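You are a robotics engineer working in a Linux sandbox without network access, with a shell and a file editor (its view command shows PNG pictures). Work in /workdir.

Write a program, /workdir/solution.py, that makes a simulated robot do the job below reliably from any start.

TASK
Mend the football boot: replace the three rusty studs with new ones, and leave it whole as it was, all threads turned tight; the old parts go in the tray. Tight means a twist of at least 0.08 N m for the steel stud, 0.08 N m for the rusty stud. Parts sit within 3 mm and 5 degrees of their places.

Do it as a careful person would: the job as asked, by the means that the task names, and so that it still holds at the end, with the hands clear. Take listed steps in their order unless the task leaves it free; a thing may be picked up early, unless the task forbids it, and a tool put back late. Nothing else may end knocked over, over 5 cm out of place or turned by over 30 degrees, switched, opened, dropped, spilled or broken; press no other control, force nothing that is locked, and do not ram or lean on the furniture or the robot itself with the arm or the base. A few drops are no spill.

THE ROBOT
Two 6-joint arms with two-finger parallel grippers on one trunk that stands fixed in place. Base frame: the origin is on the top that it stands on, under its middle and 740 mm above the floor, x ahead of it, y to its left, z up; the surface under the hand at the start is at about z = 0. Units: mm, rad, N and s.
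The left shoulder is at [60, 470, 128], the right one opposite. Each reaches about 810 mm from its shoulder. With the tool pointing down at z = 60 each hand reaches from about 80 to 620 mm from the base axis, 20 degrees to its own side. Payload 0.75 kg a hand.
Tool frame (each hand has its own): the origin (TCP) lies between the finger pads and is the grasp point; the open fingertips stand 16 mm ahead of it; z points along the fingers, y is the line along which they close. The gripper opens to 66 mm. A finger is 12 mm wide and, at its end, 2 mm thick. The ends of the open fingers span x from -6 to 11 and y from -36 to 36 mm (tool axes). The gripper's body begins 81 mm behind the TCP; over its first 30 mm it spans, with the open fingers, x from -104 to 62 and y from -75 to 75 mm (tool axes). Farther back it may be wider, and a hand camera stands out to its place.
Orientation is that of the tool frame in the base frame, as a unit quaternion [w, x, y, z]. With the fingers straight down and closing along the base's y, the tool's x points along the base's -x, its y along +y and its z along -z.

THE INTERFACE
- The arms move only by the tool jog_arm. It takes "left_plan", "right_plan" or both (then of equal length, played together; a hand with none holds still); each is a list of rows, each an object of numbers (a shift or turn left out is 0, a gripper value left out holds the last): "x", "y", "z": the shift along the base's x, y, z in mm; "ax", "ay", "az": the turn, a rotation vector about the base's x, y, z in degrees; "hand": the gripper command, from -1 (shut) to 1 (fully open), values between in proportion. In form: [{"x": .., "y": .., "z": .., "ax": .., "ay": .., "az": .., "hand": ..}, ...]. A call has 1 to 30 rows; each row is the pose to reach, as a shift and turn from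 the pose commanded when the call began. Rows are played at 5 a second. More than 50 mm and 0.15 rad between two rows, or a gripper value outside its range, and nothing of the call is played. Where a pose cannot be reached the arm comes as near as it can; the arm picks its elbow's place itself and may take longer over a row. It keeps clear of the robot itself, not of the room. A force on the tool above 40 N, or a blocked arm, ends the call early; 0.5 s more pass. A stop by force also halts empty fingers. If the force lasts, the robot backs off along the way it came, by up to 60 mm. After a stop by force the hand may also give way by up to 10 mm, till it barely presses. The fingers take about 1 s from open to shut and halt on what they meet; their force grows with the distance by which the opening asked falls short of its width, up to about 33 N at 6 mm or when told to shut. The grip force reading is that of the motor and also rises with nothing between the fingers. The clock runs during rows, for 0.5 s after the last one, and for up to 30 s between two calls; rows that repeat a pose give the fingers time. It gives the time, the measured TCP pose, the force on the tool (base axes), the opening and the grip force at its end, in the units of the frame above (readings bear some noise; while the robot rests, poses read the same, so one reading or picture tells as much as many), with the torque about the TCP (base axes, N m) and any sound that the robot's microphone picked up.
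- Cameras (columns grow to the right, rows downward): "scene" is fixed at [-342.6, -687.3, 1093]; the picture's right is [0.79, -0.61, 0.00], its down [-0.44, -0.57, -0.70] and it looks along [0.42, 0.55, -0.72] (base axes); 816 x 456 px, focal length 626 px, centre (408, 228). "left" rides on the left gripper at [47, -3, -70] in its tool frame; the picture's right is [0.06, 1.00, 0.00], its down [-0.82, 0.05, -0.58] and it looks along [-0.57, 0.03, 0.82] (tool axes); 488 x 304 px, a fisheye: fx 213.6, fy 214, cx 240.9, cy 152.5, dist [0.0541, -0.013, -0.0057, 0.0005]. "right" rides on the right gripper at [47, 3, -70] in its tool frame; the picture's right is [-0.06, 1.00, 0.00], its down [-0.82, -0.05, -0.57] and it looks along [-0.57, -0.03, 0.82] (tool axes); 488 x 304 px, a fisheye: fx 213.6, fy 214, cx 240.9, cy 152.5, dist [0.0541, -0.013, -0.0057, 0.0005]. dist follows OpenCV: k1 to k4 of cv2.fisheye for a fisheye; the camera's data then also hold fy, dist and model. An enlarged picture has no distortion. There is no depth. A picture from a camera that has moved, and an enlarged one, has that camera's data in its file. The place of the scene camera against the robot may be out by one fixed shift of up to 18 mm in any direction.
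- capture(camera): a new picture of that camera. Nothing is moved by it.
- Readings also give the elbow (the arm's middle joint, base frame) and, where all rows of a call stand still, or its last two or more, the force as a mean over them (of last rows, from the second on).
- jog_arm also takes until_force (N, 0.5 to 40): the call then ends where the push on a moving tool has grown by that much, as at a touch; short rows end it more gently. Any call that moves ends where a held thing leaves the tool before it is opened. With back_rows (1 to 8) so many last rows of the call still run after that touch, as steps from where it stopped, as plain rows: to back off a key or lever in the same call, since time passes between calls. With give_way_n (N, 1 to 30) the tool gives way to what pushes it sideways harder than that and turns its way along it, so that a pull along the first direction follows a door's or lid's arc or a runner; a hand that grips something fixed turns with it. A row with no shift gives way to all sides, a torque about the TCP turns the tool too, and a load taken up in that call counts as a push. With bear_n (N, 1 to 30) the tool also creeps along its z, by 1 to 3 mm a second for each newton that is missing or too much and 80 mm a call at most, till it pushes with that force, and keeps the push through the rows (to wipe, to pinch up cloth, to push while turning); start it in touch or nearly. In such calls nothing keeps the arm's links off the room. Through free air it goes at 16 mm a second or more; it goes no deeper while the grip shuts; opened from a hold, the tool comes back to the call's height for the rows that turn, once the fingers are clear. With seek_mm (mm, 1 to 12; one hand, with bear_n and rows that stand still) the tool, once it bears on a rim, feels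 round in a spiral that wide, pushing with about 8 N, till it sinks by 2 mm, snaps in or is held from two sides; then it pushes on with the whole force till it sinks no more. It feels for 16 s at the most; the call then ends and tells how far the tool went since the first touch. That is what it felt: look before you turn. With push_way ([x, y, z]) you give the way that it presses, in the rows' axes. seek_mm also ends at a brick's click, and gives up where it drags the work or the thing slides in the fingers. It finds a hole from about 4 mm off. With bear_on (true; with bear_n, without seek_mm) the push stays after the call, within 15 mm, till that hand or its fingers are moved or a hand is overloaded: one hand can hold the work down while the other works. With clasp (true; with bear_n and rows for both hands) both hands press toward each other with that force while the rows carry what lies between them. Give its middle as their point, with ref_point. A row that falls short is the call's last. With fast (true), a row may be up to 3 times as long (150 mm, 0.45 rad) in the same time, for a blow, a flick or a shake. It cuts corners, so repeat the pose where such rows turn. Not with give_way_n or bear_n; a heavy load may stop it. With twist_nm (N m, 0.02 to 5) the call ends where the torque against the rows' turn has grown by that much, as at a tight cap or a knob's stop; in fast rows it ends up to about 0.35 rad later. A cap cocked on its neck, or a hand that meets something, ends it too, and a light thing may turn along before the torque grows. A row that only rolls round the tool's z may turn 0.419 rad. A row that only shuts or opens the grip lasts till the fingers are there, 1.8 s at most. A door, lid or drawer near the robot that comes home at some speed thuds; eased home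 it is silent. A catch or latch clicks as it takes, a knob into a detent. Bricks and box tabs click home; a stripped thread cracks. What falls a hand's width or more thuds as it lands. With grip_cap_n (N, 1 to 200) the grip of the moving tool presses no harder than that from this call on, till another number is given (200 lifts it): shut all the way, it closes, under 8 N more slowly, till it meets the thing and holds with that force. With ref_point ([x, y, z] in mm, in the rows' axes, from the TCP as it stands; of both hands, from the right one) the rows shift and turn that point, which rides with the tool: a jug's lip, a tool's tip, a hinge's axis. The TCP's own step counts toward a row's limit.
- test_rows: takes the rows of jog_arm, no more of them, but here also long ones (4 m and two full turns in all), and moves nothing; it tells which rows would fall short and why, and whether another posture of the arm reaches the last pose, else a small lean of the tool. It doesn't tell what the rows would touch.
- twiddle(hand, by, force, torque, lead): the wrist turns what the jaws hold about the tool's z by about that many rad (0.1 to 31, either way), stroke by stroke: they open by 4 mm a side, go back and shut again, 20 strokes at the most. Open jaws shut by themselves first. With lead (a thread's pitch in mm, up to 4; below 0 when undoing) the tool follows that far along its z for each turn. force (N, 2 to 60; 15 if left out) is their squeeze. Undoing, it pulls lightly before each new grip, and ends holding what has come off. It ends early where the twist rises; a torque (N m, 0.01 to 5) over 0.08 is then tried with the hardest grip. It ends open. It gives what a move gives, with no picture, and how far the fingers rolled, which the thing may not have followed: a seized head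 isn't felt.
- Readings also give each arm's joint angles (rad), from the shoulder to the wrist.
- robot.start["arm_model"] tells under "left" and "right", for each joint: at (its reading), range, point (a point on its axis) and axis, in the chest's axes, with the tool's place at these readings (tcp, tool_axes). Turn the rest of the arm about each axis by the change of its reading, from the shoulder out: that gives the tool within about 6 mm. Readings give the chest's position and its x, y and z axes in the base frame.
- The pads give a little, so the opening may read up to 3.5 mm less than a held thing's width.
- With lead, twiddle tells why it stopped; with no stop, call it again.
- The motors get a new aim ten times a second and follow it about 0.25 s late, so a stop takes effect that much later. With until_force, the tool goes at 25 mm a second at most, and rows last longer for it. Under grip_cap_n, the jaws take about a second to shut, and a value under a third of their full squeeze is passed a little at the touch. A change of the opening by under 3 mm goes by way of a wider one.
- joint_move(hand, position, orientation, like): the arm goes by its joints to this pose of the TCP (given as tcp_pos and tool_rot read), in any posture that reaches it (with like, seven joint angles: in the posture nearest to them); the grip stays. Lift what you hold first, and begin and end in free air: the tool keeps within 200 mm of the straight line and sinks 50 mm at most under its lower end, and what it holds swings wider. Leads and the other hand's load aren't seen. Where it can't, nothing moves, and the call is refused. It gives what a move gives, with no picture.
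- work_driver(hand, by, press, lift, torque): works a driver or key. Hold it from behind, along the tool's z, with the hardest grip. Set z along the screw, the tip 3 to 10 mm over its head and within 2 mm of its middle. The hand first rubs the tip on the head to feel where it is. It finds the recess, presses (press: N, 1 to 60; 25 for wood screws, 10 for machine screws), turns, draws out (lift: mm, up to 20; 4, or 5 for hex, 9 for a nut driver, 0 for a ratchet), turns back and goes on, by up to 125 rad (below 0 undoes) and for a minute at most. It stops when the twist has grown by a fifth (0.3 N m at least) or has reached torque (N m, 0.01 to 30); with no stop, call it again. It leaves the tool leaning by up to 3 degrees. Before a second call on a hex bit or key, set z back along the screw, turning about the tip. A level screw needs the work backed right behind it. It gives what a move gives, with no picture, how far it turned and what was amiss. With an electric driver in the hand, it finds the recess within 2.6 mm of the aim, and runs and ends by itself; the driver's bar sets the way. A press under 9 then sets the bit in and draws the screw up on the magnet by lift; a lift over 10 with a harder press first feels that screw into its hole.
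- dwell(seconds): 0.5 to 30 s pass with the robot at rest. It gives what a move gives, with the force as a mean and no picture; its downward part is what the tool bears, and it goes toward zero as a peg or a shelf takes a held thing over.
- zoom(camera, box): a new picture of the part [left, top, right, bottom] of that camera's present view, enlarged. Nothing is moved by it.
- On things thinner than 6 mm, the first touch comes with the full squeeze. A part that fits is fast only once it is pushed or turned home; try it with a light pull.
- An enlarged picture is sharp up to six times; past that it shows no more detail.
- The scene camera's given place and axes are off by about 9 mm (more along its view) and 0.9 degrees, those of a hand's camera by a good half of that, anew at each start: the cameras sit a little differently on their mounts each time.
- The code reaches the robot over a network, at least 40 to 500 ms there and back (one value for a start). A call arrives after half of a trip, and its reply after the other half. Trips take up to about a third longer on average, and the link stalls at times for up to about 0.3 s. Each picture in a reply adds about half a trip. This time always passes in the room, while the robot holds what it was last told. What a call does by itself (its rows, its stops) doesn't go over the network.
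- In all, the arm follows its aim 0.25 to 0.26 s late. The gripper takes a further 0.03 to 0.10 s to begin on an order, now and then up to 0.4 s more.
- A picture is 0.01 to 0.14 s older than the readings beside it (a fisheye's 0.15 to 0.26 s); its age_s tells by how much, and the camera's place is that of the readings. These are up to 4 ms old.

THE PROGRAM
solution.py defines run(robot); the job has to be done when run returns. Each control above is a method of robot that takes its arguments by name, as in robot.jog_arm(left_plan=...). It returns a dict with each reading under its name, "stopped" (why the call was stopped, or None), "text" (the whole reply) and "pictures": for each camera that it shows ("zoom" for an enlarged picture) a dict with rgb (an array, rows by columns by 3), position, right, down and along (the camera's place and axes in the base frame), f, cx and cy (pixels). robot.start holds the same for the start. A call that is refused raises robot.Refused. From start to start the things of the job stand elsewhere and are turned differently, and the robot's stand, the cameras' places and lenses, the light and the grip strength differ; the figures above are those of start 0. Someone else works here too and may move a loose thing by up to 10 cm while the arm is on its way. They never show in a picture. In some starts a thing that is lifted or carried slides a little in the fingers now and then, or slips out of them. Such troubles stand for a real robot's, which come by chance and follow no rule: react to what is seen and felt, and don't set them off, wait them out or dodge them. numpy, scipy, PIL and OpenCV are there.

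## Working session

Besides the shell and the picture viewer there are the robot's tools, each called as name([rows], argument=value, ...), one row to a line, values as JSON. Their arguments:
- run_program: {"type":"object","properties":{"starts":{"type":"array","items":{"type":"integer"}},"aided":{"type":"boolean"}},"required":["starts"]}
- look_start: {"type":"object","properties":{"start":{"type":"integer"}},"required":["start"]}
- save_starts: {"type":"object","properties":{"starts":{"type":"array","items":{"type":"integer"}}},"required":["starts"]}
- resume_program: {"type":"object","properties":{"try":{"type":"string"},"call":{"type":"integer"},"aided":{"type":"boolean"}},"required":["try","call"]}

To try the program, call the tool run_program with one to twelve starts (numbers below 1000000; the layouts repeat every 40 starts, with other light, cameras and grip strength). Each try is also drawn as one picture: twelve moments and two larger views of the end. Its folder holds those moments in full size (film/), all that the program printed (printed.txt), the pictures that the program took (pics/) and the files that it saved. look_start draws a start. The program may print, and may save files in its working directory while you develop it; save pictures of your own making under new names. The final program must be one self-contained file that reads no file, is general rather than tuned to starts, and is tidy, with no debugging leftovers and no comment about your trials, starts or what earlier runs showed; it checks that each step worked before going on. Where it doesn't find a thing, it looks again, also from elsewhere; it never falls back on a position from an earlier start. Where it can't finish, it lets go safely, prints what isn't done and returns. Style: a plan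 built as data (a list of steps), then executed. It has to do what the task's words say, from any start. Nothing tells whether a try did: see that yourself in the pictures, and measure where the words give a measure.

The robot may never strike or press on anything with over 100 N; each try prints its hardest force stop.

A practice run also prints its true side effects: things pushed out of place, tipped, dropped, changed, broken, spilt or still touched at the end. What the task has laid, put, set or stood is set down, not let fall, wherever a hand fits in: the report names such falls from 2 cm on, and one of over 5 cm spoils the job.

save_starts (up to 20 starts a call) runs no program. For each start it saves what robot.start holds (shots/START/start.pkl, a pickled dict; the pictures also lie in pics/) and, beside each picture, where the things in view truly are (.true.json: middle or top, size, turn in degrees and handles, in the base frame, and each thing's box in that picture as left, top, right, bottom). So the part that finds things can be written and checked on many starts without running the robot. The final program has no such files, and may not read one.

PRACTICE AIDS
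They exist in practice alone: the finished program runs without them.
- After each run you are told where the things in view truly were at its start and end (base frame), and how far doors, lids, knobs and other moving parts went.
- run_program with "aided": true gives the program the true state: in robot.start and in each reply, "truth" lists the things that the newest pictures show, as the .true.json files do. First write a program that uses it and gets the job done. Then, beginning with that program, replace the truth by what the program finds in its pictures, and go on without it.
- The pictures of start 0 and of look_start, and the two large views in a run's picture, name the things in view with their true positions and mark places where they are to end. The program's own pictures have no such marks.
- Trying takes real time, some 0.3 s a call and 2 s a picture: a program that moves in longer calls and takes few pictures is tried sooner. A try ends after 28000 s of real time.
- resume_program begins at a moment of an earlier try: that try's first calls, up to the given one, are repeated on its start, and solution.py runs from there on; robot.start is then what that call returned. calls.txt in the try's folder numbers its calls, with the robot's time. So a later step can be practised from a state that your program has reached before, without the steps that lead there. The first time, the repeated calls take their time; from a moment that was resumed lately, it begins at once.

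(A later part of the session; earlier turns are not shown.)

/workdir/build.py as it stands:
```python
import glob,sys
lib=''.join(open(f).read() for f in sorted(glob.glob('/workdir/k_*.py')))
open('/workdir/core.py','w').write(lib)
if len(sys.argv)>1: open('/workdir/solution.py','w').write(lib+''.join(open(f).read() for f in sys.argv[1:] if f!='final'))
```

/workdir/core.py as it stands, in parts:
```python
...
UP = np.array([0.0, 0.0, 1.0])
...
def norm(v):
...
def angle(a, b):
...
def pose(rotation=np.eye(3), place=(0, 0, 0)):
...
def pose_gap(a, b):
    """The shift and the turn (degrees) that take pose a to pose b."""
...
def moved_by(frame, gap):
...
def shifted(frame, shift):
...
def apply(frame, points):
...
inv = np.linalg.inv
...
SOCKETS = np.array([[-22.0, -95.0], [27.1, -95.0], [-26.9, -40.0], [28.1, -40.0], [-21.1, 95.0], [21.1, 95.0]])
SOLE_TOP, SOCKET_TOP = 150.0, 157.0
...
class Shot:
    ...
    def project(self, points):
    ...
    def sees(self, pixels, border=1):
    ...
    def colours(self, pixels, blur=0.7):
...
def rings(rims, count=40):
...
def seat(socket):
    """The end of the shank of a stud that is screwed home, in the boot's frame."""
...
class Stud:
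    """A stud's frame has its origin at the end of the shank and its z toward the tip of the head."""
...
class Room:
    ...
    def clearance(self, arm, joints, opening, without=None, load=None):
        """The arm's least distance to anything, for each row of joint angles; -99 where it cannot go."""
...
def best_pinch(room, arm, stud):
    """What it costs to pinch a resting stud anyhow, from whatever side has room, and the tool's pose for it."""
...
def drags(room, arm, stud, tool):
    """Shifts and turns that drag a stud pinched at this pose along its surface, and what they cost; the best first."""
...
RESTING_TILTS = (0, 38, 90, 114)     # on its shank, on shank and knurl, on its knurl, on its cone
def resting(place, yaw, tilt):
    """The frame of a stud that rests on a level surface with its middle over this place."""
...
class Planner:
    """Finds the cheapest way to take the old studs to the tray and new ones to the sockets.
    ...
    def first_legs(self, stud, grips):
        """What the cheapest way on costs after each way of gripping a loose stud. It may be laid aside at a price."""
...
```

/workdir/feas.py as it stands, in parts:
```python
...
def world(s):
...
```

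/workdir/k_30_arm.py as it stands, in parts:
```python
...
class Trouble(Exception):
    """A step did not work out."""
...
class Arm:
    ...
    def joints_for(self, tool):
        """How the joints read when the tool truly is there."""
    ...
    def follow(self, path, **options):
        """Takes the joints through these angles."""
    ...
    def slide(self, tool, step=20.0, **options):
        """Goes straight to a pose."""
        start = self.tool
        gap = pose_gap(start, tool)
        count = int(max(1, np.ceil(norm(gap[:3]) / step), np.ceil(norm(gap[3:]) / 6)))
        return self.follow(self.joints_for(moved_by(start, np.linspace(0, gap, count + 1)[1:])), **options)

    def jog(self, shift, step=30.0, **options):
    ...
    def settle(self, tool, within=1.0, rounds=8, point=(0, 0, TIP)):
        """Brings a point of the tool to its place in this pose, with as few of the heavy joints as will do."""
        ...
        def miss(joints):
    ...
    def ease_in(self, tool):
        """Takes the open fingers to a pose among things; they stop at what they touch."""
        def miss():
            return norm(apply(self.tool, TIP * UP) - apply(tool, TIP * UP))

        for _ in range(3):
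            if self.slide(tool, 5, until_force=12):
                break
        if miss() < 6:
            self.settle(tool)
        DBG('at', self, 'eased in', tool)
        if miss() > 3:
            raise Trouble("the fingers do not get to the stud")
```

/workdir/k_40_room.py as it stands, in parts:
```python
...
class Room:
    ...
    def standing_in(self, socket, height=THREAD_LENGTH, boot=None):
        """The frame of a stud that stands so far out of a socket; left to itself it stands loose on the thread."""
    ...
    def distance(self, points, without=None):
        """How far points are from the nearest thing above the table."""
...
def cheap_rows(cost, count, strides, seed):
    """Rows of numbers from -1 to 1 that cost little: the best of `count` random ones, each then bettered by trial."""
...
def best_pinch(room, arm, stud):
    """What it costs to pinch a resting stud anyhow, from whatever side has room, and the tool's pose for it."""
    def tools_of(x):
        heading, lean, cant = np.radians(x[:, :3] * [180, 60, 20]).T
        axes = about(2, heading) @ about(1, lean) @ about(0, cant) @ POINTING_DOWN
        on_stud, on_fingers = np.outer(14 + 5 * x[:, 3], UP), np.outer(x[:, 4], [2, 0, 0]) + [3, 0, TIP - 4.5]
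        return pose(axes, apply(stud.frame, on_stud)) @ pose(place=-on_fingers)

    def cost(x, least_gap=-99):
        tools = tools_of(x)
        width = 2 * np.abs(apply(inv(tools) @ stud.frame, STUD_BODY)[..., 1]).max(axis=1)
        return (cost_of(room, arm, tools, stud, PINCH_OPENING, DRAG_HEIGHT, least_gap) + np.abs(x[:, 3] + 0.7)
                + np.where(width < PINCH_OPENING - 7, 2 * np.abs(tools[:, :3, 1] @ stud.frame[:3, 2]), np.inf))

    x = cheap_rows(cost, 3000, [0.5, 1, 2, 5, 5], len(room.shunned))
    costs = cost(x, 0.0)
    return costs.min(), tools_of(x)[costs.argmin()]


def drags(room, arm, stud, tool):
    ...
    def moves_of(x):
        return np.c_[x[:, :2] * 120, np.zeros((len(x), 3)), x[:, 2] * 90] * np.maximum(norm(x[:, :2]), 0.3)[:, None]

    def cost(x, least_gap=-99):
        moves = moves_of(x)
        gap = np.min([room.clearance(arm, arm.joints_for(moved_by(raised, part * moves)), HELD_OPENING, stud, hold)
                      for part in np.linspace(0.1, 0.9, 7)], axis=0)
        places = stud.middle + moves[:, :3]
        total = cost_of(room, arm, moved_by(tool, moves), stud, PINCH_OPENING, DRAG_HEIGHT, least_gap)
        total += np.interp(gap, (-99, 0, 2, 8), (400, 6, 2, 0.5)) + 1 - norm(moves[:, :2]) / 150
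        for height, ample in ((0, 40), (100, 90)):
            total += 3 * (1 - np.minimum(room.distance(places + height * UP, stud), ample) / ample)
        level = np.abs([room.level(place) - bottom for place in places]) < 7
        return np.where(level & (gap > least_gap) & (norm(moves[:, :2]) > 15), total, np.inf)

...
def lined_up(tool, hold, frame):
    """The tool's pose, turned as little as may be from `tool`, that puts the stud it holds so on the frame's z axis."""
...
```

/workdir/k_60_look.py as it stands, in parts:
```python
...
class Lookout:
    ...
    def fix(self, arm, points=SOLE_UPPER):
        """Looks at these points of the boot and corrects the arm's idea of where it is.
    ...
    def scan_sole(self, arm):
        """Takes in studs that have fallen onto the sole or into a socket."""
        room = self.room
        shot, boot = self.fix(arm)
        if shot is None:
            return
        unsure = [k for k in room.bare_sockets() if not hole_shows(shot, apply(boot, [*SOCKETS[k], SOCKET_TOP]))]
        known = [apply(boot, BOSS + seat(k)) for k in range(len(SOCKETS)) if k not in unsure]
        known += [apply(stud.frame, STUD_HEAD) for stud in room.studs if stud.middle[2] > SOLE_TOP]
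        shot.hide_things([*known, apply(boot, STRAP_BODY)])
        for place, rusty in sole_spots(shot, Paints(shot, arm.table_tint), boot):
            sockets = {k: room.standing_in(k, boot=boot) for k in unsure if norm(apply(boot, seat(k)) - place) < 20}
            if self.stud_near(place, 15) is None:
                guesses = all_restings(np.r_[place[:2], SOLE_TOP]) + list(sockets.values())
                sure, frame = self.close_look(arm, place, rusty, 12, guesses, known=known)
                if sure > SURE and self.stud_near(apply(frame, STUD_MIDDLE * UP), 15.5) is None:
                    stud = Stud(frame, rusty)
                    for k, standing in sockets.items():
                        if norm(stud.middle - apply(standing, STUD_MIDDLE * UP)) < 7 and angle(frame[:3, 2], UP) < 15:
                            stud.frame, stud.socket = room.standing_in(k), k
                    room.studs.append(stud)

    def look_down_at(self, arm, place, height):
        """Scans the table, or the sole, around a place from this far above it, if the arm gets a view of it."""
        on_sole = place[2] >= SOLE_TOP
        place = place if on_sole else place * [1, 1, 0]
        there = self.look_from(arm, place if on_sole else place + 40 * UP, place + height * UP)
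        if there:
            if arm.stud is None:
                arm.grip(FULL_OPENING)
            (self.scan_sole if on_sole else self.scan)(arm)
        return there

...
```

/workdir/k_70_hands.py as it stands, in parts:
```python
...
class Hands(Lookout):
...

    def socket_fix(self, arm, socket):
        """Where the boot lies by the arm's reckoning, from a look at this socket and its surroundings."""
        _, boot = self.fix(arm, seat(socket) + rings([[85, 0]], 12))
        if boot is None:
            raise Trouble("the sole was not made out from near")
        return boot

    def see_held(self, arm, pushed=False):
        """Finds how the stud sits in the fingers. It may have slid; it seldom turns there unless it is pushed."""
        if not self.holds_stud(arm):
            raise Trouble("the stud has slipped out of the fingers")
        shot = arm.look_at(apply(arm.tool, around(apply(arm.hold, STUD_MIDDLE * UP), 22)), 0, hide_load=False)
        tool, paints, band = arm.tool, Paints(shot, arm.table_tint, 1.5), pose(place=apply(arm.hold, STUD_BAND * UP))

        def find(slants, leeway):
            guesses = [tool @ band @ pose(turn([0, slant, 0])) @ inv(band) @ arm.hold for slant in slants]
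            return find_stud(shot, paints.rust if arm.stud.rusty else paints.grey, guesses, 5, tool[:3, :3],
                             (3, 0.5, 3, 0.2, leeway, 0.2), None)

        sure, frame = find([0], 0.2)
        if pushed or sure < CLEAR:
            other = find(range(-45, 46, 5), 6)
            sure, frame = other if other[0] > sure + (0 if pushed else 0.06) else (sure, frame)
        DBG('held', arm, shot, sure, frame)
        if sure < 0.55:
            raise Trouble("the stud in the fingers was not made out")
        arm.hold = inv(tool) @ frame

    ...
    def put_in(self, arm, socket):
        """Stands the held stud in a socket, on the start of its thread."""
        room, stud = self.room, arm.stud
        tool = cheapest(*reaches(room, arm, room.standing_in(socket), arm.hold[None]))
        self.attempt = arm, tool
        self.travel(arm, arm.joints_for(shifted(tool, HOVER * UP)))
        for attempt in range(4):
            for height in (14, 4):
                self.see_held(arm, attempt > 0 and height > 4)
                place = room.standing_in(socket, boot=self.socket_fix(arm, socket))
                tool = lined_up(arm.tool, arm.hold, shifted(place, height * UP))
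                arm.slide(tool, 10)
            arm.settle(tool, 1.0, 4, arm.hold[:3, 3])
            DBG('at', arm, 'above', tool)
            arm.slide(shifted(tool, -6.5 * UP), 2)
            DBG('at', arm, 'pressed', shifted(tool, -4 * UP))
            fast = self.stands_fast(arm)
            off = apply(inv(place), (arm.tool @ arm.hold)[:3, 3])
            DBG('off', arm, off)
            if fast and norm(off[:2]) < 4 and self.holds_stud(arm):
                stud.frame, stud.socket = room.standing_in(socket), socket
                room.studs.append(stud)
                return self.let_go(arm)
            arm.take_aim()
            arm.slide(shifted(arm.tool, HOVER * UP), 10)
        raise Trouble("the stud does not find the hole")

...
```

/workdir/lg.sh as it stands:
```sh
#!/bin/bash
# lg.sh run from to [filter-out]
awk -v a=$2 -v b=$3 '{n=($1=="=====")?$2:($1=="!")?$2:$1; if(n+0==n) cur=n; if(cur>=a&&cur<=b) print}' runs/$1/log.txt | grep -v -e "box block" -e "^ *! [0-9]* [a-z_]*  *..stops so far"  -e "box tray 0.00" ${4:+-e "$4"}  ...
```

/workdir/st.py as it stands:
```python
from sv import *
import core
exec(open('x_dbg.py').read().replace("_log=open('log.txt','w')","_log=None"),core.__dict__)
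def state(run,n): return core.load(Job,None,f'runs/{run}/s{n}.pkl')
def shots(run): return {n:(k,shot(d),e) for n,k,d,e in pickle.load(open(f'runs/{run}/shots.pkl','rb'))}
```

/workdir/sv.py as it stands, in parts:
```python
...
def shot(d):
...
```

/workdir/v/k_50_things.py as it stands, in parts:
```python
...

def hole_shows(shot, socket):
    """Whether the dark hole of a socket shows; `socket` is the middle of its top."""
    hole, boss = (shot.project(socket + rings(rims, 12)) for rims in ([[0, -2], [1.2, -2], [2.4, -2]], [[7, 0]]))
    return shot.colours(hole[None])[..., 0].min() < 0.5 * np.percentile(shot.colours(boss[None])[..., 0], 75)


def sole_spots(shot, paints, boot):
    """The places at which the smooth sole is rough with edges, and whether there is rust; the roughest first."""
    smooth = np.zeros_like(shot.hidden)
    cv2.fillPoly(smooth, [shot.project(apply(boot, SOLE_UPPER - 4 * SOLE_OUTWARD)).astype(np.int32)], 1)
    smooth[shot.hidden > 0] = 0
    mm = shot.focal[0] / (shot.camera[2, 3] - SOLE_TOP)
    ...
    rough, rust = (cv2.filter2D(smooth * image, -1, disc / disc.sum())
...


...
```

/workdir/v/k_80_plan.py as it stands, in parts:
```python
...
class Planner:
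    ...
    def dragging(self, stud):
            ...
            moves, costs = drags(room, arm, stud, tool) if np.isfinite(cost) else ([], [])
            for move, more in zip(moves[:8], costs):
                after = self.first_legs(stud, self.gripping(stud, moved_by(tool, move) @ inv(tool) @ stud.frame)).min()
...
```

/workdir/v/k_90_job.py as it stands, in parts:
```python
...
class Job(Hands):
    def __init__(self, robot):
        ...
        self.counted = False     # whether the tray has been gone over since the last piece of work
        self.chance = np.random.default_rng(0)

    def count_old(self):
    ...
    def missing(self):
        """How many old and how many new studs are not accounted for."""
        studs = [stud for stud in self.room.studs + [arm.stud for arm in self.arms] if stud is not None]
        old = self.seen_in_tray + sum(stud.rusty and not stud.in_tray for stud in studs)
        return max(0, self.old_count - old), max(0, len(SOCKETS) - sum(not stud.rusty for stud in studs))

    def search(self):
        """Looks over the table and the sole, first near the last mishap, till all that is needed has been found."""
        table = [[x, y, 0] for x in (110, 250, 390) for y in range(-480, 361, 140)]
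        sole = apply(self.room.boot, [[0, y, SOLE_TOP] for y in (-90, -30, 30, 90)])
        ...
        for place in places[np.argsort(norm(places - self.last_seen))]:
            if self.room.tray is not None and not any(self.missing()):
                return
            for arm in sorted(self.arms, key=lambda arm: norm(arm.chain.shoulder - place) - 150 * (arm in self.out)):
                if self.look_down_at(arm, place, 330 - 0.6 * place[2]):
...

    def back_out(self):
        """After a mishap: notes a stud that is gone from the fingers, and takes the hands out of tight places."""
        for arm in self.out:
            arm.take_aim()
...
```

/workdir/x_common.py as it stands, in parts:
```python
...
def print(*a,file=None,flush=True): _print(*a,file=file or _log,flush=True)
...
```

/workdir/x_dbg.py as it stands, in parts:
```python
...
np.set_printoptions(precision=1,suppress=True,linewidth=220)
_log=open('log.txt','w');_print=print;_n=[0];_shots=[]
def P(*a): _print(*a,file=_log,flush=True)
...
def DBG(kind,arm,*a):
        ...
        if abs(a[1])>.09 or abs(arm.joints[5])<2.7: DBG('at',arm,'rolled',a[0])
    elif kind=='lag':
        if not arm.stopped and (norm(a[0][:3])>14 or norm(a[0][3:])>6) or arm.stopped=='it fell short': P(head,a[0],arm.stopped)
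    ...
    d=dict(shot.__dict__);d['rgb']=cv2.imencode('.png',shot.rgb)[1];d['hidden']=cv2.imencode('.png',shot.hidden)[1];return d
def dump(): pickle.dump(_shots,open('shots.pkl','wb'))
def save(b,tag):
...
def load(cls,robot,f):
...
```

```bash
cd /workdir; grep -h -e DROP -e "force" runs/038_start*/log.txt | grep '   !' | sed 's/  */ /g; s/\.0\([],)]\)/\1/g' | cut -c1-260; echo; grep -e ===== -e TROUBLE -e '   !' runs/038_start21/log.txt | sed 's/  */ /g' | cut -c1-120 | head -60
```

```text
 ! 180 DROP True [256. -31. 220.] [('s', [151, -305, 13], 0), ('s', [171, -265, 13], 0), ('s', [347, -108, 13], 0), ('r', [232, 342, 17], 0), ('r', [160, -198, 10], 114)]
 ! 328 DROP True [254. 371. 70.] [('s', [151, -305, 13], 0), ('s', [171, -265, 13], 0), ('s', [347, -108, 13], 0), ('r', [204, 299, 14], 90), ('r', [212, 327, 14], 114), ('r', [247, 361, 15], 37)]
 ! 358 DROP False [ 343. -103. 148.] [('s', [151, -305, 13], 0), ('s', [171, -265, 13], 0), ('s', [329, -86, 10], 114), ('r', [204, 299, 14], 90), ('r', [212, 327, 14], 114), ('r', [247, 361, 15], 37)]
 ! 549 jog_arm stopped in row 4 (right hand): the force on the tool passed its limit at 40 N (the readings are from after the stop); the commanded pose is now the measured one []
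 ! 200 DROP True [165. 16. 226.] [('s', [174, -298, 13], 0), ('s', [148, -118, 10], 90), ('s', [17, -157, 13], 0), ('r', [85, -64, 10], 114), ('r', [116, 139, 14], 90)]
 ! 310 DROP True [259. 58. 200.] [('s', [174, -298, 13], 0), ('s', [-22, -297, 10], 90), ('s', [17, -157, 13], 0), ('r', [261, 60, 169], 0), ('r', [66, -151, 10], 114), ('r', [116, 139, 14], 90)]
 ! 683 DROP False [ 172. -293. 46.] [('s', [174, -300, 13], 0), ('s', [17, -157, 13], 0), ('r', [261, 60, 169], 0), ('r', [119, 197, 14], 114), ('r', [116, 140, 14], 90)]
 ! 255 DROP True [211. 221. 200.] [('s', [127, -146, 13], 0), ('s', [64, -124, 13], 0), ('s', [252, 26, 13], 0), ('r', [211, 210, 169], 0), ('r', [308, 403, 17], 0), ('r', [321, 371, 17], 0)]
 ! 529 jog_arm stopped in row 1 (right hand): the force on the tool passed its limit at 40 N (the readings are from after the stop); the commanded pose is now the measured one []
 ! 293 DROP True [309. 163. 204.] [('s', [357, -12, 13], 0), ('s', [211, -303, 13], 0), ('s', [178, -164, 13], 0), ('r', [311, 160, 169], 0), ('r', [157, 221, 17], 0), ('r', [184, 266, 14], 90)]
 ! 168 DROP True [410. 173. 119.] [('s', [223, -38, 13], 0), ('s', [221, -153, 13], 0), ('s', [169, -301, 13], 0), ('r', [390, 178, 14], 90)]
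 ! 242 DROP True [264. -26. 179.] [('s', [223, -38, 13], 0), ('s', [221, -153, 13], 0), ('s', [169, -301, 13], 0), ('r', [390, 178, 14], 90), ('r', [263, -25, 169], 0)]
 ! 276 DROP True [392. 214. 33.] [('s', [223, -38, 13], 0), ('s', [221, -153, 13], 0), ('s', [169, -301, 13], 0), ('r', [380, 153, 14], 90), ('r', [416, 201, 14], 90)]
 ! 616 jog_arm stopped in row 3 (right hand): the force on the tool passed its limit at 40 N (the readings are from after the stop); the commanded pose is now the measured one []
 ! 116 DROP True [198. 104. 200.] [('s', [115, -173, 13], 0), ('s', [357, -82, 13], 0), ('s', [201, -165, 13], 0), ('r', [215, 203, 14], 114)]
 ! 330 DROP False [ 298. -128. 203.] [('s', [115, -173, 13], 0), ('s', [685, -220, 10], 90), ('s', [201, -165, 13], 0), ('r', [231, 164, 17], 0), ('r', [201, 174, 14], 90), ('r', [215, 203, 14], 114)]
 ! 492 DROP False [ 270. -135. 174.] [('s', [267, -130, 169], 0), ('s', [685, -220, 10], 90), ('s', [201, -165, 13], 0), ('r', [231, 164, 17], 0), ('r', [201, 174, 14], 90), ('r', [215, 203, 14], 114)]

===== 0 t0 r step ready
===== 10 t14 r step find_boot
===== 14 t23 r step learn_arms
===== 42 t78 r step survey
===== 69 t114 r step count_old
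===== 69 t114 r step drag r [166. -32. 13.] T[ 0.4 0.1 -0.9] [-150.8 -132.2 0. 0. 0. 38.8]
===== 95 t186 r step unscrew r 1
===== 137 t279 r step lay_in_tray r
===== 157 t307 r step unscrew r 2
===== 196 t383 r step lay_in_tray r
 ! 198 jog_arm ['heard: thud']
 ! 200 DROP True [165. 16. 226.] [('s', [174.0, -298.0, 13.0], 0), ('s', [148.0, -118.0, 10.0], 90), ('s', [17.0, -157.0
201 t389 r TROUBLE the right arm was stopped: the held thing left the tool
===== 214 t404 r step drag r [ 143. -116. 9.] T[ 0.2 0.2 -1. ] [-169.7 -169.7 0. 0. 0. -74.2]
===== 236 t467 r step drag l [ 81. -62. 9.] T[-0.2 -0. -1. ] [-21. -84.7 0. 0. 0. 62.5]
===== 264 t538 r step unscrew l 5
 ! 310 DROP True [259. 58. 200.] [('s', [174.0, -298.0, 13.0], 0), ('s', [-22.0, -297.0, 10.0], 90), ('s', [17.0, -157.0
311 t639 r TROUBLE the stud has slipped out of the fingers
===== 422 t808 r step pick l [ 60. -149. 8.] -102
===== 439 t842 r step lay_in_tray l
===== 460 t865 r step pick r [ -28. -294. 11.] -68
===== 477 t891 r step put_in r 5
482 t899 r TROUBLE the sole was not made out from near
===== 585 t1035 r step put_in r 1
===== 601 t1064 r step screw_in r 1
===== 668 t1173 r step pick r [ 169. -296. 13.] 0
 ! 683 DROP False [ 172. -293. 46.] [('s', [174.0, -300.0, 13.0], 0), ('s', [17.0, -157.0, 13.0], 0), ('r', [261.0, 60.0
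684 t1195 r TROUBLE the stud has slipped out of the fingers
===== 781 t1318 r step pick r [ 11. -155. 14.] -10
===== 795 t1341 r step put_in r 5
869 t1423 r TROUBLE the stud does not find the hole
===== 952 t1533 r step put_in r 5
1030 t1624 r TROUBLE the stud does not find the hole
===== 1109 t1728 r step put_in r 2
===== 1129 t1754 r step screw_in r 2
===== 1191 t1857 r step pick r [ 168. -299. 14.] 10
===== 1207 t1878 r step put_in r 5
1211 t1884 r TROUBLE the sole was not made out from near
===== 1295 t1992 r step put_in r 5
1301 t2003 r TROUBLE the sole was not made out from near
===== 1393 t2122 r step put_in r 5
 ! 1396 jog_arm stopped in row 2 (right hand): the held thing left the tool; the commanded pose is now the measured one 
1397 t2134 r TROUBLE the right arm was stopped: stopped in row 2 (right hand): the held thing left the tool; the command
===== 1504 t2277 r step drag r [331. -18. 12.] T[-0.1 -0.1 -1. ] [ 4.9 21.9 0. 0. 0. -10.1]
===== 1649 t2512 r step drag l [340. 3. 11.] T[-0. -0. -1.] [ 119.8 152.6 0. 0. 0. -114.4]
1666 t2558 r TROUBLE the fingers do not get to the stud
===== 1772 t2700 r step drag r [339. 2. 11.] T[-0. -0. -1.] [ 2.1 34.8 0. 0. 0. -3.7]
===== 1894 t2892 r step pick l [343. 38. 12.] 10
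===== 1912 t2921 r step put_in l 5
1938 t2950 r TROUBLE the sole was not made out from near
===== 2032 t3080 r step put_in l 5
2037 t3095 r TROUBLE the sole was not made out from near
===== 2134 t3231 r step put_in l 5
2144 t3248 r TROUBLE the sole was not made out from near
===== 2247 t3397 r step put_in l 5
2318 t3483 r TROUBLE the stud does not find the hole
 ! 2388 jog_arm stopped in row 3 (left hand): the held thing left the tool; the commanded pose is now the measured one [
2389 t3583 r TROUBLE the right arm was stopped: stopped in row 3 (left hand): the held thing left the tool; the commande
===== 2492 t3728 r step put_in l 5
2494 t3737 r TROUBLE the stud has slipped out of the fingers
```

```bash
cd /workdir && W=170 ./lg.sh 038_start16 538 553; sed -n '544,551p' runs/038_start16/calls.txt | cut -c1-100; echo; W=170 ./lg.sh 038_start25 518 532; echo;  W=170 ./lg.sh 038_start38 604 620; echo; grep -B4 "do not get" runs/038_start34/log.txt | sed 's/  */ /g' | cut -c1-200
```

```text
538 t937 r held #94 0.78 [271.1 -33.9 197.4] tilt 0.3 band [ 1.7 -0.3 12.2] slant -0.6 side -0.7 [('s', [268, -29, 199], 47, 1)]
539 t937 r fix #95 0.84 [ 0.8 -0. 0.5 -0.3 -0.2 0. ]
542 t940 r held #96 0.73 [270.9 -33.8 181.2] tilt 0.2 band [ 1.3 -0.3 12.9] slant -0.5 side -0.6 [('s', [268, -29, 183], 47, 1)]
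543 t940 r fix #97 0.90 [-0.1 -0.3 0.1 -0.5 -0.3 0.1]
548 t945 r at above [0.4 0.7 0.5] w 17.7 F [1.3 2.3 0.8] Mz 0.01 [('s', [268, -29, 175], 47, 1)]
 ! 549 jog_arm stopped in row 4 (right hand): the force on the tool passed its limit at 40 N (the readings are from after the stop); the commanded pose is now the measure
550 t948 r at pressed [ 0.3 -0. 0.1] w 17.7 F [-0.2 -0.1 -1.4] Mz -0.01 [('s', [267, -30, 171], 55, 0)]
553 t950 r yield [0.4 0.1 0.1]
553 t950 r off [ 0.6 0.2 -1.6]
544 940.2 s dwell
545 940.3 s zoom
546 940.7 s zoom
547 941.8 s jog_arm
548 942.7 s jog_arm
549 943.6 s jog_arm
550 944.5 s jog_arm
551 945.4 s jog_arm

520 t962 r held #78 0.74 [ 74.1 -120.9 41.9] tilt 0.4 band [ 1.6 -0.1 11.4] slant -0.5 side -0.1 [('s', [64, -123, 42], 28, 0)]
===== 520 t962 r step put_in r 1
523 t968 r held #79 0.81 [228.6 22.6 197.3] tilt 0.1 band [ 1.7 -0.2 11.3] slant -0.5 side -0.1 [('s', [218, 21, 197], -49, 0)]
524 t968 r fix #80 0.76 [ 0. 0.2 -0.2 -0.1 -0.2 -0.1]
527 t972 r held #81 0.86 [227.9 22.5 180.6] tilt 0.4 band [ 1.8 -0.1 11.1] slant -0.5 side -0.1 [('s', [217, 21, 181], -50, 1)]
528 t972 r fix #82 0.82 [-0.2 -0.1 0.3 0.1 -0.1 -0.1]
 ! 529 jog_arm stopped in row 1 (right hand): the force on the tool passed its limit at 40 N (the readings are from after the stop); the commanded pose is now the measure

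605 t1100 r yield [1.9 1.6 0.2]
605 t1100 r off [4.7 1.2 0.6]
609 t1104 r held #90 0.78 [320.1 -77.9 198.8] tilt 1.7 band [ 2.9 -0.5 11.6] slant -0.8 side 1.1 [('s', [321, -80, 199], 109, 2)]
610 t1104 r fix #91 0.82 [ 0.3 0.3 0.2 -0.1 0.2 0.1]
613 t1108 r held #92 0.72 [316.1 -78.7 179.7] tilt 0.1 band [ 3.1 -0.5 11.4] slant -0.8 side 1.0 [('s', [317, -81, 180], 109, 2)]
614 t1108 r fix #93 0.86 [-0.1 -0.1 -0.1 -0.1 0.1 0. ]
615 t1111 r at above [-0.6 -0.2 -0.2] w 17.7 F [3.7 5. 1.5] Mz -0.01 [('s', [317, -81, 173], 109, 2)]
 ! 616 jog_arm stopped in row 3 (right hand): the force on the tool passed its limit at 40 N (the readings are from after the stop); the commanded pose is now the measure
617 t1113 r at pressed [-0.5 0.4 1. ] w 17.7 F [-0.1 0.6 0.4] Mz -0.01 [('s', [317, -80, 170], 110, 1)]
620 t1117 r yield [0.2 0. 0.1]
620 t1117 r off [-0.3 0.8 0.1]

===== 133 t212 r step pick l [319. -28. 169.] -10
138 t222 l fix #28 0.93 [ 0.2 -0.1 -0.7 0.2 0.2 -0. ] [1.0, 0.58, 0.38, 0.2, 0.36, 0.15]
141 t225 l fix #29 0.94 [ 0.2 -0.6 -0. 0.2 0.1 0. ] [0.98, 0.58, 0.39, 0.22, 0.39, 0.14]
142 t227 l at eased in [ 1.3 1. -7.2] q7 2.67 w 31.9 F [ 3.5 -5.7 1.6] Mz -0.00 [('r', [317.0, -30.0, 169.0], -153.0, 0)]
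142 t227 r TROUBLE the fingers do not get to the stud
```

```bash
cd /workdir && W=150 ./lg.sh 038_start21 311 422 | grep -e fix -e "stud #" | head -20
```

```text
330 t677 l stud #54 0.50 [166.1 166.4 13.4] tilt 90.0 []
331 t677 l stud #55 0.58 [165.6 129.9 13.6] tilt 90.0 []
332 t677 l stud #56 0.53 [166.6 212.5 13.6] tilt 90.0 []
333 t677 l stud #57 0.53 [166.8 168. 13.8] tilt 90.0 []
338 t686 l stud #59 0.88 [112.4 139.4 13.2] tilt 90.0 [('r', [116, 139, 14], 176, 90)]
343 t692 l stud #61 0.37 [379.3 6.4 9.6] tilt 114.0 []
350 t707 r stud #63 0.57 [-58.2 -12.3 11.7] tilt 38.0 []
351 t707 r stud #64 0.56 [ 85. 112.9 13.3] tilt 90.0 []
352 t707 r stud #65 0.51 [126.7 115.5 14.1] tilt 90.0 []
359 t725 l stud #67 0.51 [200.4 85.1 9.5] tilt 90.0 []
360 t725 l stud #68 0.53 [164.3 180.9 13.2] tilt 90.0 []
361 t725 l stud #69 0.55 [163.4 222.9 13.4] tilt 90.0 []
362 t725 l stud #70 0.60 [164. 134.5 12.9] tilt 90.0 []
363 t725 l stud #71 0.51 [166. 173.2 13.4] tilt 90.0 []
368 t735 l stud #73 0.83 [112.2 139.2 12.7] tilt 89.9 [('r', [116, 139, 14], 176, 90)]
380 t757 l stud #76 0.47 [157.7 235.9 14.5] tilt 90.0 []
381 t757 l stud #77 0.47 [165.9 184.2 13.5] tilt 114.0 []
396 t779 l stud #81 0.91 [110.7 139.6 13.1] tilt 89.9 [('r', [116, 139, 14], 176, 90)]
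406 t794 r stud #84 0.35 [ 330.2 -302.2 9.6] tilt 113.9 []
419 t808 r stud #88 0.38 [ 171.6 -288.5 11.9] tilt 38.0 [('s', [174, -298, 13], 95, 0)]
```

```bash
cd /workdir && W=170 ./lg.sh 038_start16 553 575; echo; W=170 ./lg.sh 038_start25 529 560; echo;  W=170 ./lg.sh 038_start38 590 604; W=170 ./lg.sh 038_start38 620 640
```

```text
553 t950 r yield [0.4 0.1 0.1]
553 t950 r off [ 0.6 0.2 -1.6]
555 t952 r at released [0. 0. 0.] w 31.6 F [-0.5 -0.5 0. ] Mz 0.02 [('s', [267, -30, 169], 56, 0)]
===== 556 t954 r step screw_in r 1
560 t957 r fix #98 0.88 [ 0.1 0.5 0.5 -0.2 -0.1 0.1]
564 t962 r at eased in [ 0.3 -0.4 0.2] w 31.6 F [-1. -1.1 -2.1] Mz -0.01 [('s', [267, -30, 169], 56, 0)]

 ! 529 jog_arm stopped in row 1 (right hand): the force on the tool passed its limit at 40 N (the readings are from after the stop); the commanded pose is now the measure
534 t980 r at above [-0.4 0.7 2.2] w 17.4 F [-0.8 -2.7 -2.3] Mz -0.04 [('s', [217, 21, 175], -51, 0)]
535 t982 r at pressed [-0.1 0. -0. ] w 17.2 F [0.6 2.8 3.9] Mz -0.02 [('s', [217, 20, 169], -50, 0)]
538 t986 r yield [0.2 0.1 0.4]
538 t986 r off [ 0.1 0.1 -0.3]
540 t988 r at released [0. 0. 0.] w 31.2 F [1.8 2.9 0.4] Mz 0.01 [('s', [217, 20, 169], -51, 0)]
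===== 541 t990 r step screw_in r 1
546 t1000 r fix #83 0.89 [ 1. -0.1 -0.3 -0.1 0.1 0.1]
549 t1006 r at eased in [ 0. 0.3 -0.1] w 31.2 F [1. 1.3 0.2] Mz 0.02 [('s', [217, 20, 169], -51, 0)]

592 t1085 r held #86 0.72 [318.4 -80.2 198.8] tilt 0.3 band [ 3.3 -0.7 11.2] slant -0.8 side 1.2 [('s', [320, -83, 199], 110, 3)]
593 t1085 r fix #87 0.82 [ 0.5 -0.2 -0.1 -0. 0.2 0. ]
596 t1089 r held #88 0.74 [316.8 -81.4 182.4] tilt 0.5 band [ 2.8 -0.6 11.7] slant -0.8 side 1.1 [('s', [318, -83, 183], 110, 3)]
597 t1089 r fix #89 0.84 [ 0.4 0.2 0.1 -0. 0.3 0.3]
602 t1096 r at above [ 0.8 -0.4 -0.2] w 17.4 F [-0.1 -0.3 -1.7] Mz -0.02 [('s', [318, -81, 173], 110, 2)]
603 t1098 r at pressed [ 2.3 -1.3 0.3] w 17.4 F [-0.6 -0.9 12.9] Mz -0.01 [('s', [319, -82, 170], 109, 2)]
620 t1117 r yield [0.2 0. 0.1]
620 t1117 r off [-0.3 0.8 0.1]
622 t1119 r at released [0. 0. 0.] w 32.6 F [0.4 1.1 0.1] Mz -0.01 [('s', [317, -80, 169], 110, 0)]
===== 623 t1121 r step screw_in r 1
627 t1126 r fix #94 0.89 [ 0.4 -0. -0. -0.1 0.2 0.1]
636 t1137 r at eased in [-0.1 0.4 0.5] w 32.6 F [2.6 1.2 0.6] Mz 0.02 [('s', [317, -80, 169], 110, 0)]
```

```bash
cd /workdir && sed -n '524,537p' runs/038_start25/calls.txt | tr '\n' ';'; echo; grep -h "at pressed" runs/03[367]*/log.txt | sed 's/.* F \[//; s/\].*//' | awk '{print int($3/4)*4}' | sort -n | uniq -c | tr '\n' ';'; python3 mont.py pics/m.png 3 0.9 runs/038_start25/d/081_held.jpg runs/038_start25/d/082_fix.jpg runs/038_start16/d/097_fix.jpg
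```

```text
524 967.9 s zoom;525 968.6 s zoom;526 970.4 s jog_arm;527 971.8 s dwell;528 972.2 s zoom;529 972.8 s zoom;530 974.8 s jog_arm;531 975.9 s joint_move;532 977.0 s jog_arm;533 978.1 s jog_arm;534 979.2 s jog_arm;535 980.3 s jog_arm;536 982.2 s jog_arm;537 983.4 s jog_arm;
     10 0;     32 4;     26 8;      6 12;
```

View /workdir/pics/m.png

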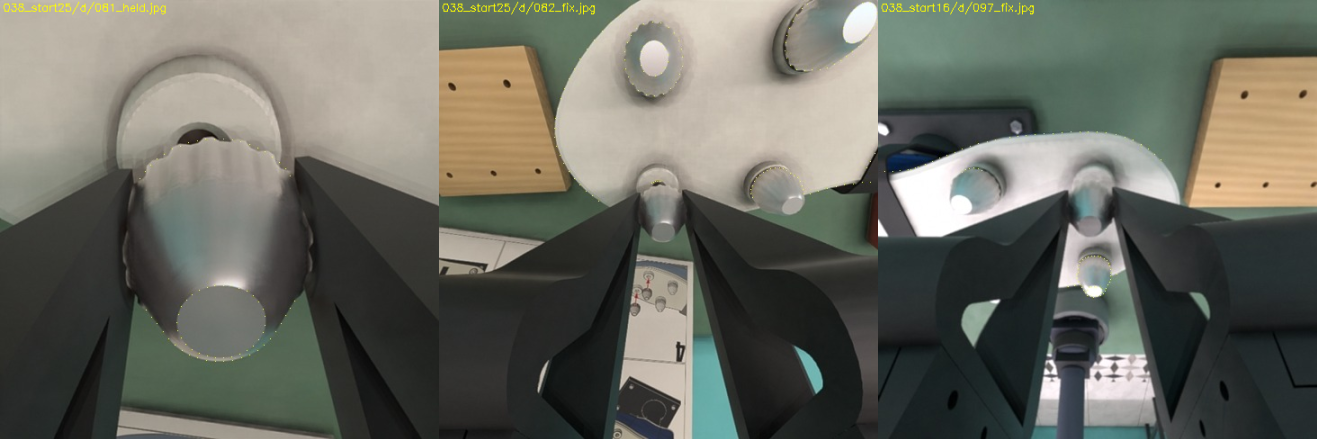

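```bash
cd /workdir && cat > t19.py <<'E'
from st import *
import glob,os
rows=[]
for d in sorted(glob.glob('runs/03[678]_*')):
    r=os.path.basename(d)
    for n,k,dd,e in pickle.load(open(d+'/shots.pkl','rb')):
        if k!='fix' or e['hold'] is None or not e['bare']: continue
        sh=shot(dd);boot=sh.camera@inv(e['seen']@e['mount']);st=e['tool']@e['hold']
        s=min(e['bare'],key=lambda s:norm(apply(e['boot'],seat(s))-st[:3,3]));top=apply(boot,[*SOCKETS[s],SOCKET_TOP])
        h=st[2,3]-top[2]
        if norm((st[:3,3]-apply(e['boot'],seat(s)))[:2])>15: continue
        hole=sh.project(top+rings([[0,-2],[1.2,-2],[2.4,-2]],12));boss=sh.project(top+rings([[7,0]],12))
        ratio=sh.colours(hole[None])[...,0].min()/np.percentile(sh.colours(boss[None])[...,0],75)
        occ=any('stud' in t['name'] and abs(t['centre'][2]-169)<2 and norm(np.array(t['centre'][:2])-top[:2])<14 for t in e['truth'])
        rows.append((h,sh.sees(hole).mean(),ratio,occ,angle(sh.camera[:3,3]-top,UP),r,n))
hi=[x for x in rows if x[0]>22]
print(len(hi),'fully visible',sum(x[1]==1 for x in hi))
print('bare',np.sort([x[2] for x in hi if x[1]==1 and not x[3]]).round(2)[-12:].tolist())
print('occupied',[(round(x[1],1),round(x[2],2)) for x in hi if x[3]][:25])
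print([(round(x[2],2),round(x[4]),x[5],x[6]) for x in hi if x[1]==1 and not x[3] and x[2]>.45])
E
python3 t19.py | sed 's/np.float[0-9]*//g'
```

```text
124 fully visible 86
bare [0.27000001072883606, 0.28999999165534973, 0.30000001192092896, 0.3199999928474426, 0.3199999928474426, 0.33000001311302185, 0.3400000035762787, 0.3499999940395355, 0.3499999940395355, 0.3499999940395355, 0.3499999940395355, 0.3700000047683716]
occupied [((1.0), (0.77)), ((0.0), (0.86)), ((0.0), (0.87)), ((1.0), (0.83)), ((0.0), (0.88)), ((0.3), (0.82)), ((0.0), (0.9)), ((0.0), (0.76)), ((0.0), (0.89)), ((0.0), (1.01)), ((0.0), (0.99)), ((0.0), (0.98)), ((0.0), (1.03)), ((0.0), (0.91)), ((0.0), (1.02)), ((0.0), (0.67)), ((0.0), (1.0)), ((1.0), (0.88)), ((1.0), (0.89)), ((1.0), (0.95)), ((1.0), (0.92)), ((1.0), (0.89)), ((1.0), (0.38)), ((1.0), (0.38)), ((1.0), (0.25))]
[]
```

```bash
cd /workdir && cat > sub.py <<'E'
def sub(p,a,b):
    s=open(p).read();assert s.count(a)==1,(p,a,s.count(a));open(p,'w').write(s.replace(a,b))
def between(p,a,b,new):
    s=open(p).read();i=s.index(a);j=s.index(b,i);open(p,'w').write(s[:i]+new+s[j:])
E
python3 - <<'E'
from sub import *
between('k_50_things.py',"def hole_shows(","def sole_spots(",'''def hole_is_covered(shot, boot, socket):
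    """Whether the shot has a view of a socket's middle, and there is no dark hole in it."""
    hole, boss = (shot.project(apply(boot, [*SOCKETS[socket], SOCKET_TOP]) + rings(rims, 12))
                  for rims in ([[0, -2], [1.2, -2], [2.4, -2]], [[7, 0]]))
    darkest, around_it = shot.colours(hole[None])[..., 0].min(), np.percentile(shot.colours(boss[None])[..., 0], 75)
    return shot.sees(hole).all() and darkest > 0.5 * around_it


''')
p='k_60_look.py'
sub(p,"if not hole_shows(shot, apply(boot, [*SOCKETS[k], SOCKET_TOP]))]","if hole_is_covered(shot, boot, k)]")
sub(p,"on_sole = place[2] >= SOLE_TOP","on_sole = place[2] > SOLE_TOP - 1")
p='k_70_hands.py'
between(p,"    def socket_fix(","    def see_held(",'''    def socket_fix(self, arm, socket, bare=False):
        """Where the boot lies by the arm's reckoning, from a look at this socket and its surroundings."""
        shot, boot = self.fix(arm, seat(socket) + rings([[85, 0]], 12))
        if boot is None:
            raise Trouble("the sole was not made out from near")
        if bare and hole_is_covered(shot, boot, socket):
            self.last_seen = apply(boot, seat(socket))
            raise Trouble("something covers the socket")
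        return boot

''')
sub(p,"""                place = room.standing_in(socket, boot=self.socket_fix(arm, socket))
                tool = lined_up(arm.tool, arm.hold, shifted(place, height * UP))
                arm.slide(tool, 10)
""","""                place = room.standing_in(socket, boot=self.socket_fix(arm, socket, height > 4))
                tool = lined_up(arm.tool, arm.hold, shifted(place, height * UP))
                arm.slide(tool, 0.6 * height)
""")
sub(p,"arm.slide(shifted(tool, -6.5 * UP), 2)","arm.slide(shifted(tool, -6.5 * UP), 1.2)")
p='k_30_arm.py'
between(p,"        for _ in range(3):\n            if self.slide(tool, 5","        DBG('at', self, 'eased in'","""        if any(self.slide(tool, 5, until_force=12) for _ in range(3)) or miss() < 6:
            self.settle(tool)
""")
sub(p,"""        return self.follow(self.joints_for(moved_by(start, np.linspace(0, gap, count + 1)[1:])), **options)
""","""        DBG('sliding', self, tool, count, options)
        done = self.follow(self.joints_for(moved_by(start, np.linspace(0, gap, count + 1)[1:])), **options)
        DBG('slid', self, tool, gap)
        return done
""")
p='k_40_room.py'
sub(p,"""        return np.c_[x[:, :2] * 120, np.zeros((len(x), 3)), x[:, 2] * 90] * np.maximum(norm(x[:, :2]), 0.3)[:, None]
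""","""        heading, length = np.pi * x[:, 0], 75 + 55 * x[:, 1]
        return length[:, None] * np.c_[np.cos(heading), np.sin(heading), np.zeros((len(x), 3)), 0.7 * x[:, 2]]
""")
between(p,"        total += np.interp(gap, (-99, 0, 2, 8)","    costs = cost(x, 0.0)\n    order","""        hemmed_in = 1 - np.mean([np.minimum(room.distance(places + height * UP, stud) / ample, 1)
                                 for height, ample in ((0, 40), (100, 90))], axis=0)
        total += np.interp(gap, (-99, 0, 2, 8), (400, 6, 2, 0.5)) + 6 * hemmed_in
        total += norm(moves[:, :2]) / 100 * (0.15 - hemmed_in)     # far along a narrow place, but not far into the open
        level = np.abs([room.level(place) - bottom for place in places]) < 7
        return np.where(level & (gap > least_gap), total, np.inf)

    x = cheap_rows(cost, 400, [0.5, 3, 1], len(room.shunned))
""")
sub('k_90_job.py',"for x in (110, 250, 390) for y in range(-480, 361, 140)]","for x in (-10, 110, 250, 390, 520) for y in range(-480, 361, 140)]")
sub('x_dbg.py',"    elif kind=='lag':","""    elif kind=='sliding': arm.was=(arm.at_rest,a[1],list(a[2]))
    elif kind=='slid': _slid.append((arm.robot.n,arm.name,*arm.was,arm.stopped,a[1],pose_gap(a[0],arm.tool),arm.joints,arm.force))
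    elif kind=='lag':""")
sub('x_dbg.py',"_shots=[]","_shots=[];_slid=[]")
sub('x_dbg.py',"def dump(): pickle","def dump(): pickle.dump(_slid,open('slid.pkl','wb'));pickle")
E
python3 build.py; python3 t16.py | grep -A1 -e "^\[.drag" -e "^\[.pick"; python3 pl.py 0 1 5 13 19 21 22 26 29 31 32 36 | cut -c1-120
```

```text
['drag'] left [-1.2 47.8  0.   0.   0.  -1.9]
[367.6   6.7  14.6]
--
['drag'] left [-0.9 20.   0.   0.   0.   2.3]
[366.7  26.6  14.6]
--
['drag'] left [ 3.8 46.7  0.   0.   0.  26.1]
[373.9  71.1  14.6]
1 3 True 0 23.6s drag r s T[-0.1 -0.2 -1. ] [-10.   88.9   0.    0.    0.  -28.3]
5 3 True 0 24.7s U r 1; TRAY r; U r 2; TRAY r; U l 5; TRAY l; pick r s 0; in r 1; S r 1; pick r s 0; in r 2; S r 2
13 3 True 0 25.4s drag l s T[-0.4 -0.1 -0.9] [77.7 25.6  0.   0.   0.  53.9]
19 3 True 0 34.5s drag r s T[-0.1 -0.1 -1. ] [69.  61.2  0.   0.   0.  43.6]
21 3 True 0 7.3s U r 1; TRAY r; U r 2; TRAY r; U l 5; TRAY l; pick r s 0; in r 1; S r 1; pick r s -20; in r 2; S r 2; pi
22 3 True 0 26.4s drag r s T[ 0.4  0.  -0.9] [-53.6  44.4   0.    0.    0.   24.3]
26 3 True 0 24.9s drag l s T[ 0.3  0.  -1. ] [-116.5   57.6    0.     0.     0.    23.7]
29 3 True 0 26.9s drag r s T[-0.1  0.1 -1. ] [ 23.7 -13.1   0.    0.    0.   16.8]
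31 3 True 0 21.6s drag r s T[-0.1  0.1 -1. ] [60.7  1.4  0.   0.   0.  19. ]
32 3 True 0 27.2s drag r s T[ 0.1  0.2 -1. ] [-104.8   27.     0.     0.     0.     7.7]
36 3 True 0 23.7s drag r s T[-0.2 -0.  -1. ] [-130.    -2.4    0.     0.     0.    -6.5]
```

```bash
cd /workdir && cat > t20.py <<'E'
from feas import *
rng=np.random.default_rng(0)
for s in (1,5):
    arms,room,loose=world(s);arms=arms[::-1];room.block=room.boot@pose(place=[20,-275,0])
    for t in loose: room.studs.append(Stud(resting(t['centre'][:2]+[0],rng.uniform(0,360),min(RESTING_TILTS,key=lambda a:abs(a-t['tilt']))),False))
p=Planner(room,arms)
for s in p.studs:
    if s.socket is None:
        print(s.middle,s.frame[:3,2],p.first_legs(s,p.costs[s]).min())
        if p.first_legs(s,p.costs[s]).min()>18:
            for arm in arms:
                c,t=best_pinch(p.room,arm,s);print(' ',arm.name,c,t[:3,2],p.room.clearance(arm,arm.joints_for(t)[None],35,s))
                if np.isfinite(c): m,cs=drags(p.room,arm,s,t);print('  ',m[:,[0,1,5]].round().tolist(),cs)
E
python3 t20.py
```

```text
[416. -74.  13.] [0. 0. 1.] 9.235278806472687
[ 297. -436.   13.] [0. 0. 1.] 9.23527880647271
[ 407.  -385.     9.8] [ 0.8 -0.5 -0.4] 32.61675512403398
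  right 1.5442699263141715 [-0. -0. -1.] [10.3]
   [[3.0, -20.0, 2.0], [6.0, -19.0, -11.0], [4.0, -20.0, -1.0], [6.0, -19.0, 1.0], [5.0, -19.0, 4.0], [6.0, -19.0, -14.0], [3.0, -20.0, 8.0], [3.0, -20.0, -14.0], [3.0, -20.0, -7.0], [1.0, -24.0, 3.0], [-1.0, -25.0, -17.0], [-3.0, -28.0, 3.0]] [3.2 3.2 3.2 3.2 3.2 3.2 3.2 3.2 3.2 3.2 3.2 3.2]
  left inf [ 0.5  0.1 -0.8] [-99.]
```

```bash
cd /workdir && python3 - <<'E'
from sub import *
p='k_40_room.py'
sub(p,"return length[:, None] * np.c_[np.cos(heading), np.sin(heading), np.zeros((len(x), 3)), 0.7 * x[:, 2]]","return np.c_[length * np.cos(heading), length * np.sin(heading), np.zeros((len(x), 3)), 90 * x[:, 2] ** 3]")
sub(p,"400, [0.5, 3, 1]","600, [0.5, 3, 0.3]")
sub('k_80_plan.py',"zip(moves[:8], costs)","zip(moves, costs)")
E
python3 build.py; python3 t20.py | tail -3;python3 t16.py | grep -A1 -e "^\[.drag" -e "^\[.pick"; python3 pl.py 0 1 5 13 19 22 36 | cut -c1-120
```

```text
  right 1.5442699263141715 [-0. -0. -1.] [10.3]
   [[5.0, -19.0, -83.0], [6.0, -19.0, -50.0], [4.0, -20.0, -1.0], [5.0, -19.0, 71.0], [5.0, -19.0, 1.0], [4.0, -20.0, -2.0], [3.0, -20.0, 1.0], [2.0, -22.0, 12.0], [1.0, -22.0, 3.0], [1.0, -23.0, 14.0], [0.0, -24.0, 37.0], [-1.0, -26.0, 9.0]] [3.2 3.2 3.2 3.2 3.2 3.2 3.2 3.2 3.2 3.2 3.2 3.2]
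  left inf [ 0.5  0.1 -0.8] [-99.]
['drag'] left [-0.6 84.7  0.   0.   0.   0.6]
[368.2  43.6  14.6]
--
['pick', 'put_in', 'screw_in'] left -20
1 3 True 0 21.6s drag r s T[-0.1 -0.2 -1. ] [ 92.2 -55.5   0.    0.    0.   59. ]
5 3 True 0 21.6s drag r s T[-0. -0. -1.] [  4.6 -19.5   0.    0.    0.  -83.1]
13 3 True 0 25.7s drag l s T[-0.4 -0.1 -0.9] [77.7 26.1  0.   0.   0.  50.4]
19 3 True 0 27.2s drag r s T[-0.1 -0.1 -1. ] [68.6 62.1  0.   0.   0.  41.3]
22 3 True 0 24.3s drag l s T[ 0.4 -0.  -0.9] [-61.7   9.8   0.    0.    0.   -8.3]
36 3 True 0 24.9s drag r s T[-0.2 -0.  -1. ] [-130.    -2.5    0.     0.     0.    -9.8]
```

```bash
cd /workdir && python3 - <<'E'
from sub import *
p='k_90_job.py'
sub(p,"""        self.chance = np.random.default_rng(0)
""","""        self.fruitless = []      # what was still missing after each search of the whole table
        self.chance = np.random.default_rng(0)
""")
sub(p,'''        """How many old and how many new studs are not accounted for."""''','''        """How many old and how many new studs are not accounted for, and whether the tray is not."""''')
sub(p,"""        return max(0, self.old_count - old), max(0, len(SOCKETS) - sum(not stud.rusty for stud in studs))
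""","""        return max(0, self.old_count - old), max(0, len(SOCKETS) - sum(not stud.rusty for stud in studs)), self.room.tray is None
""")
sub(p,"""            if self.room.tray is not None and not any(self.missing()):
                return
""","""            if not any(self.missing()) or self.fruitless.count(self.missing()) >= 3:
                return
""")
sub(p,"""                    break

    def back_out""","""                    break
        self.fruitless.append(self.missing())

    def back_out""")
E
python3 build.py x_dbg.py x_10.py && python3 -c "import solution"
```

```text
(no output)
```

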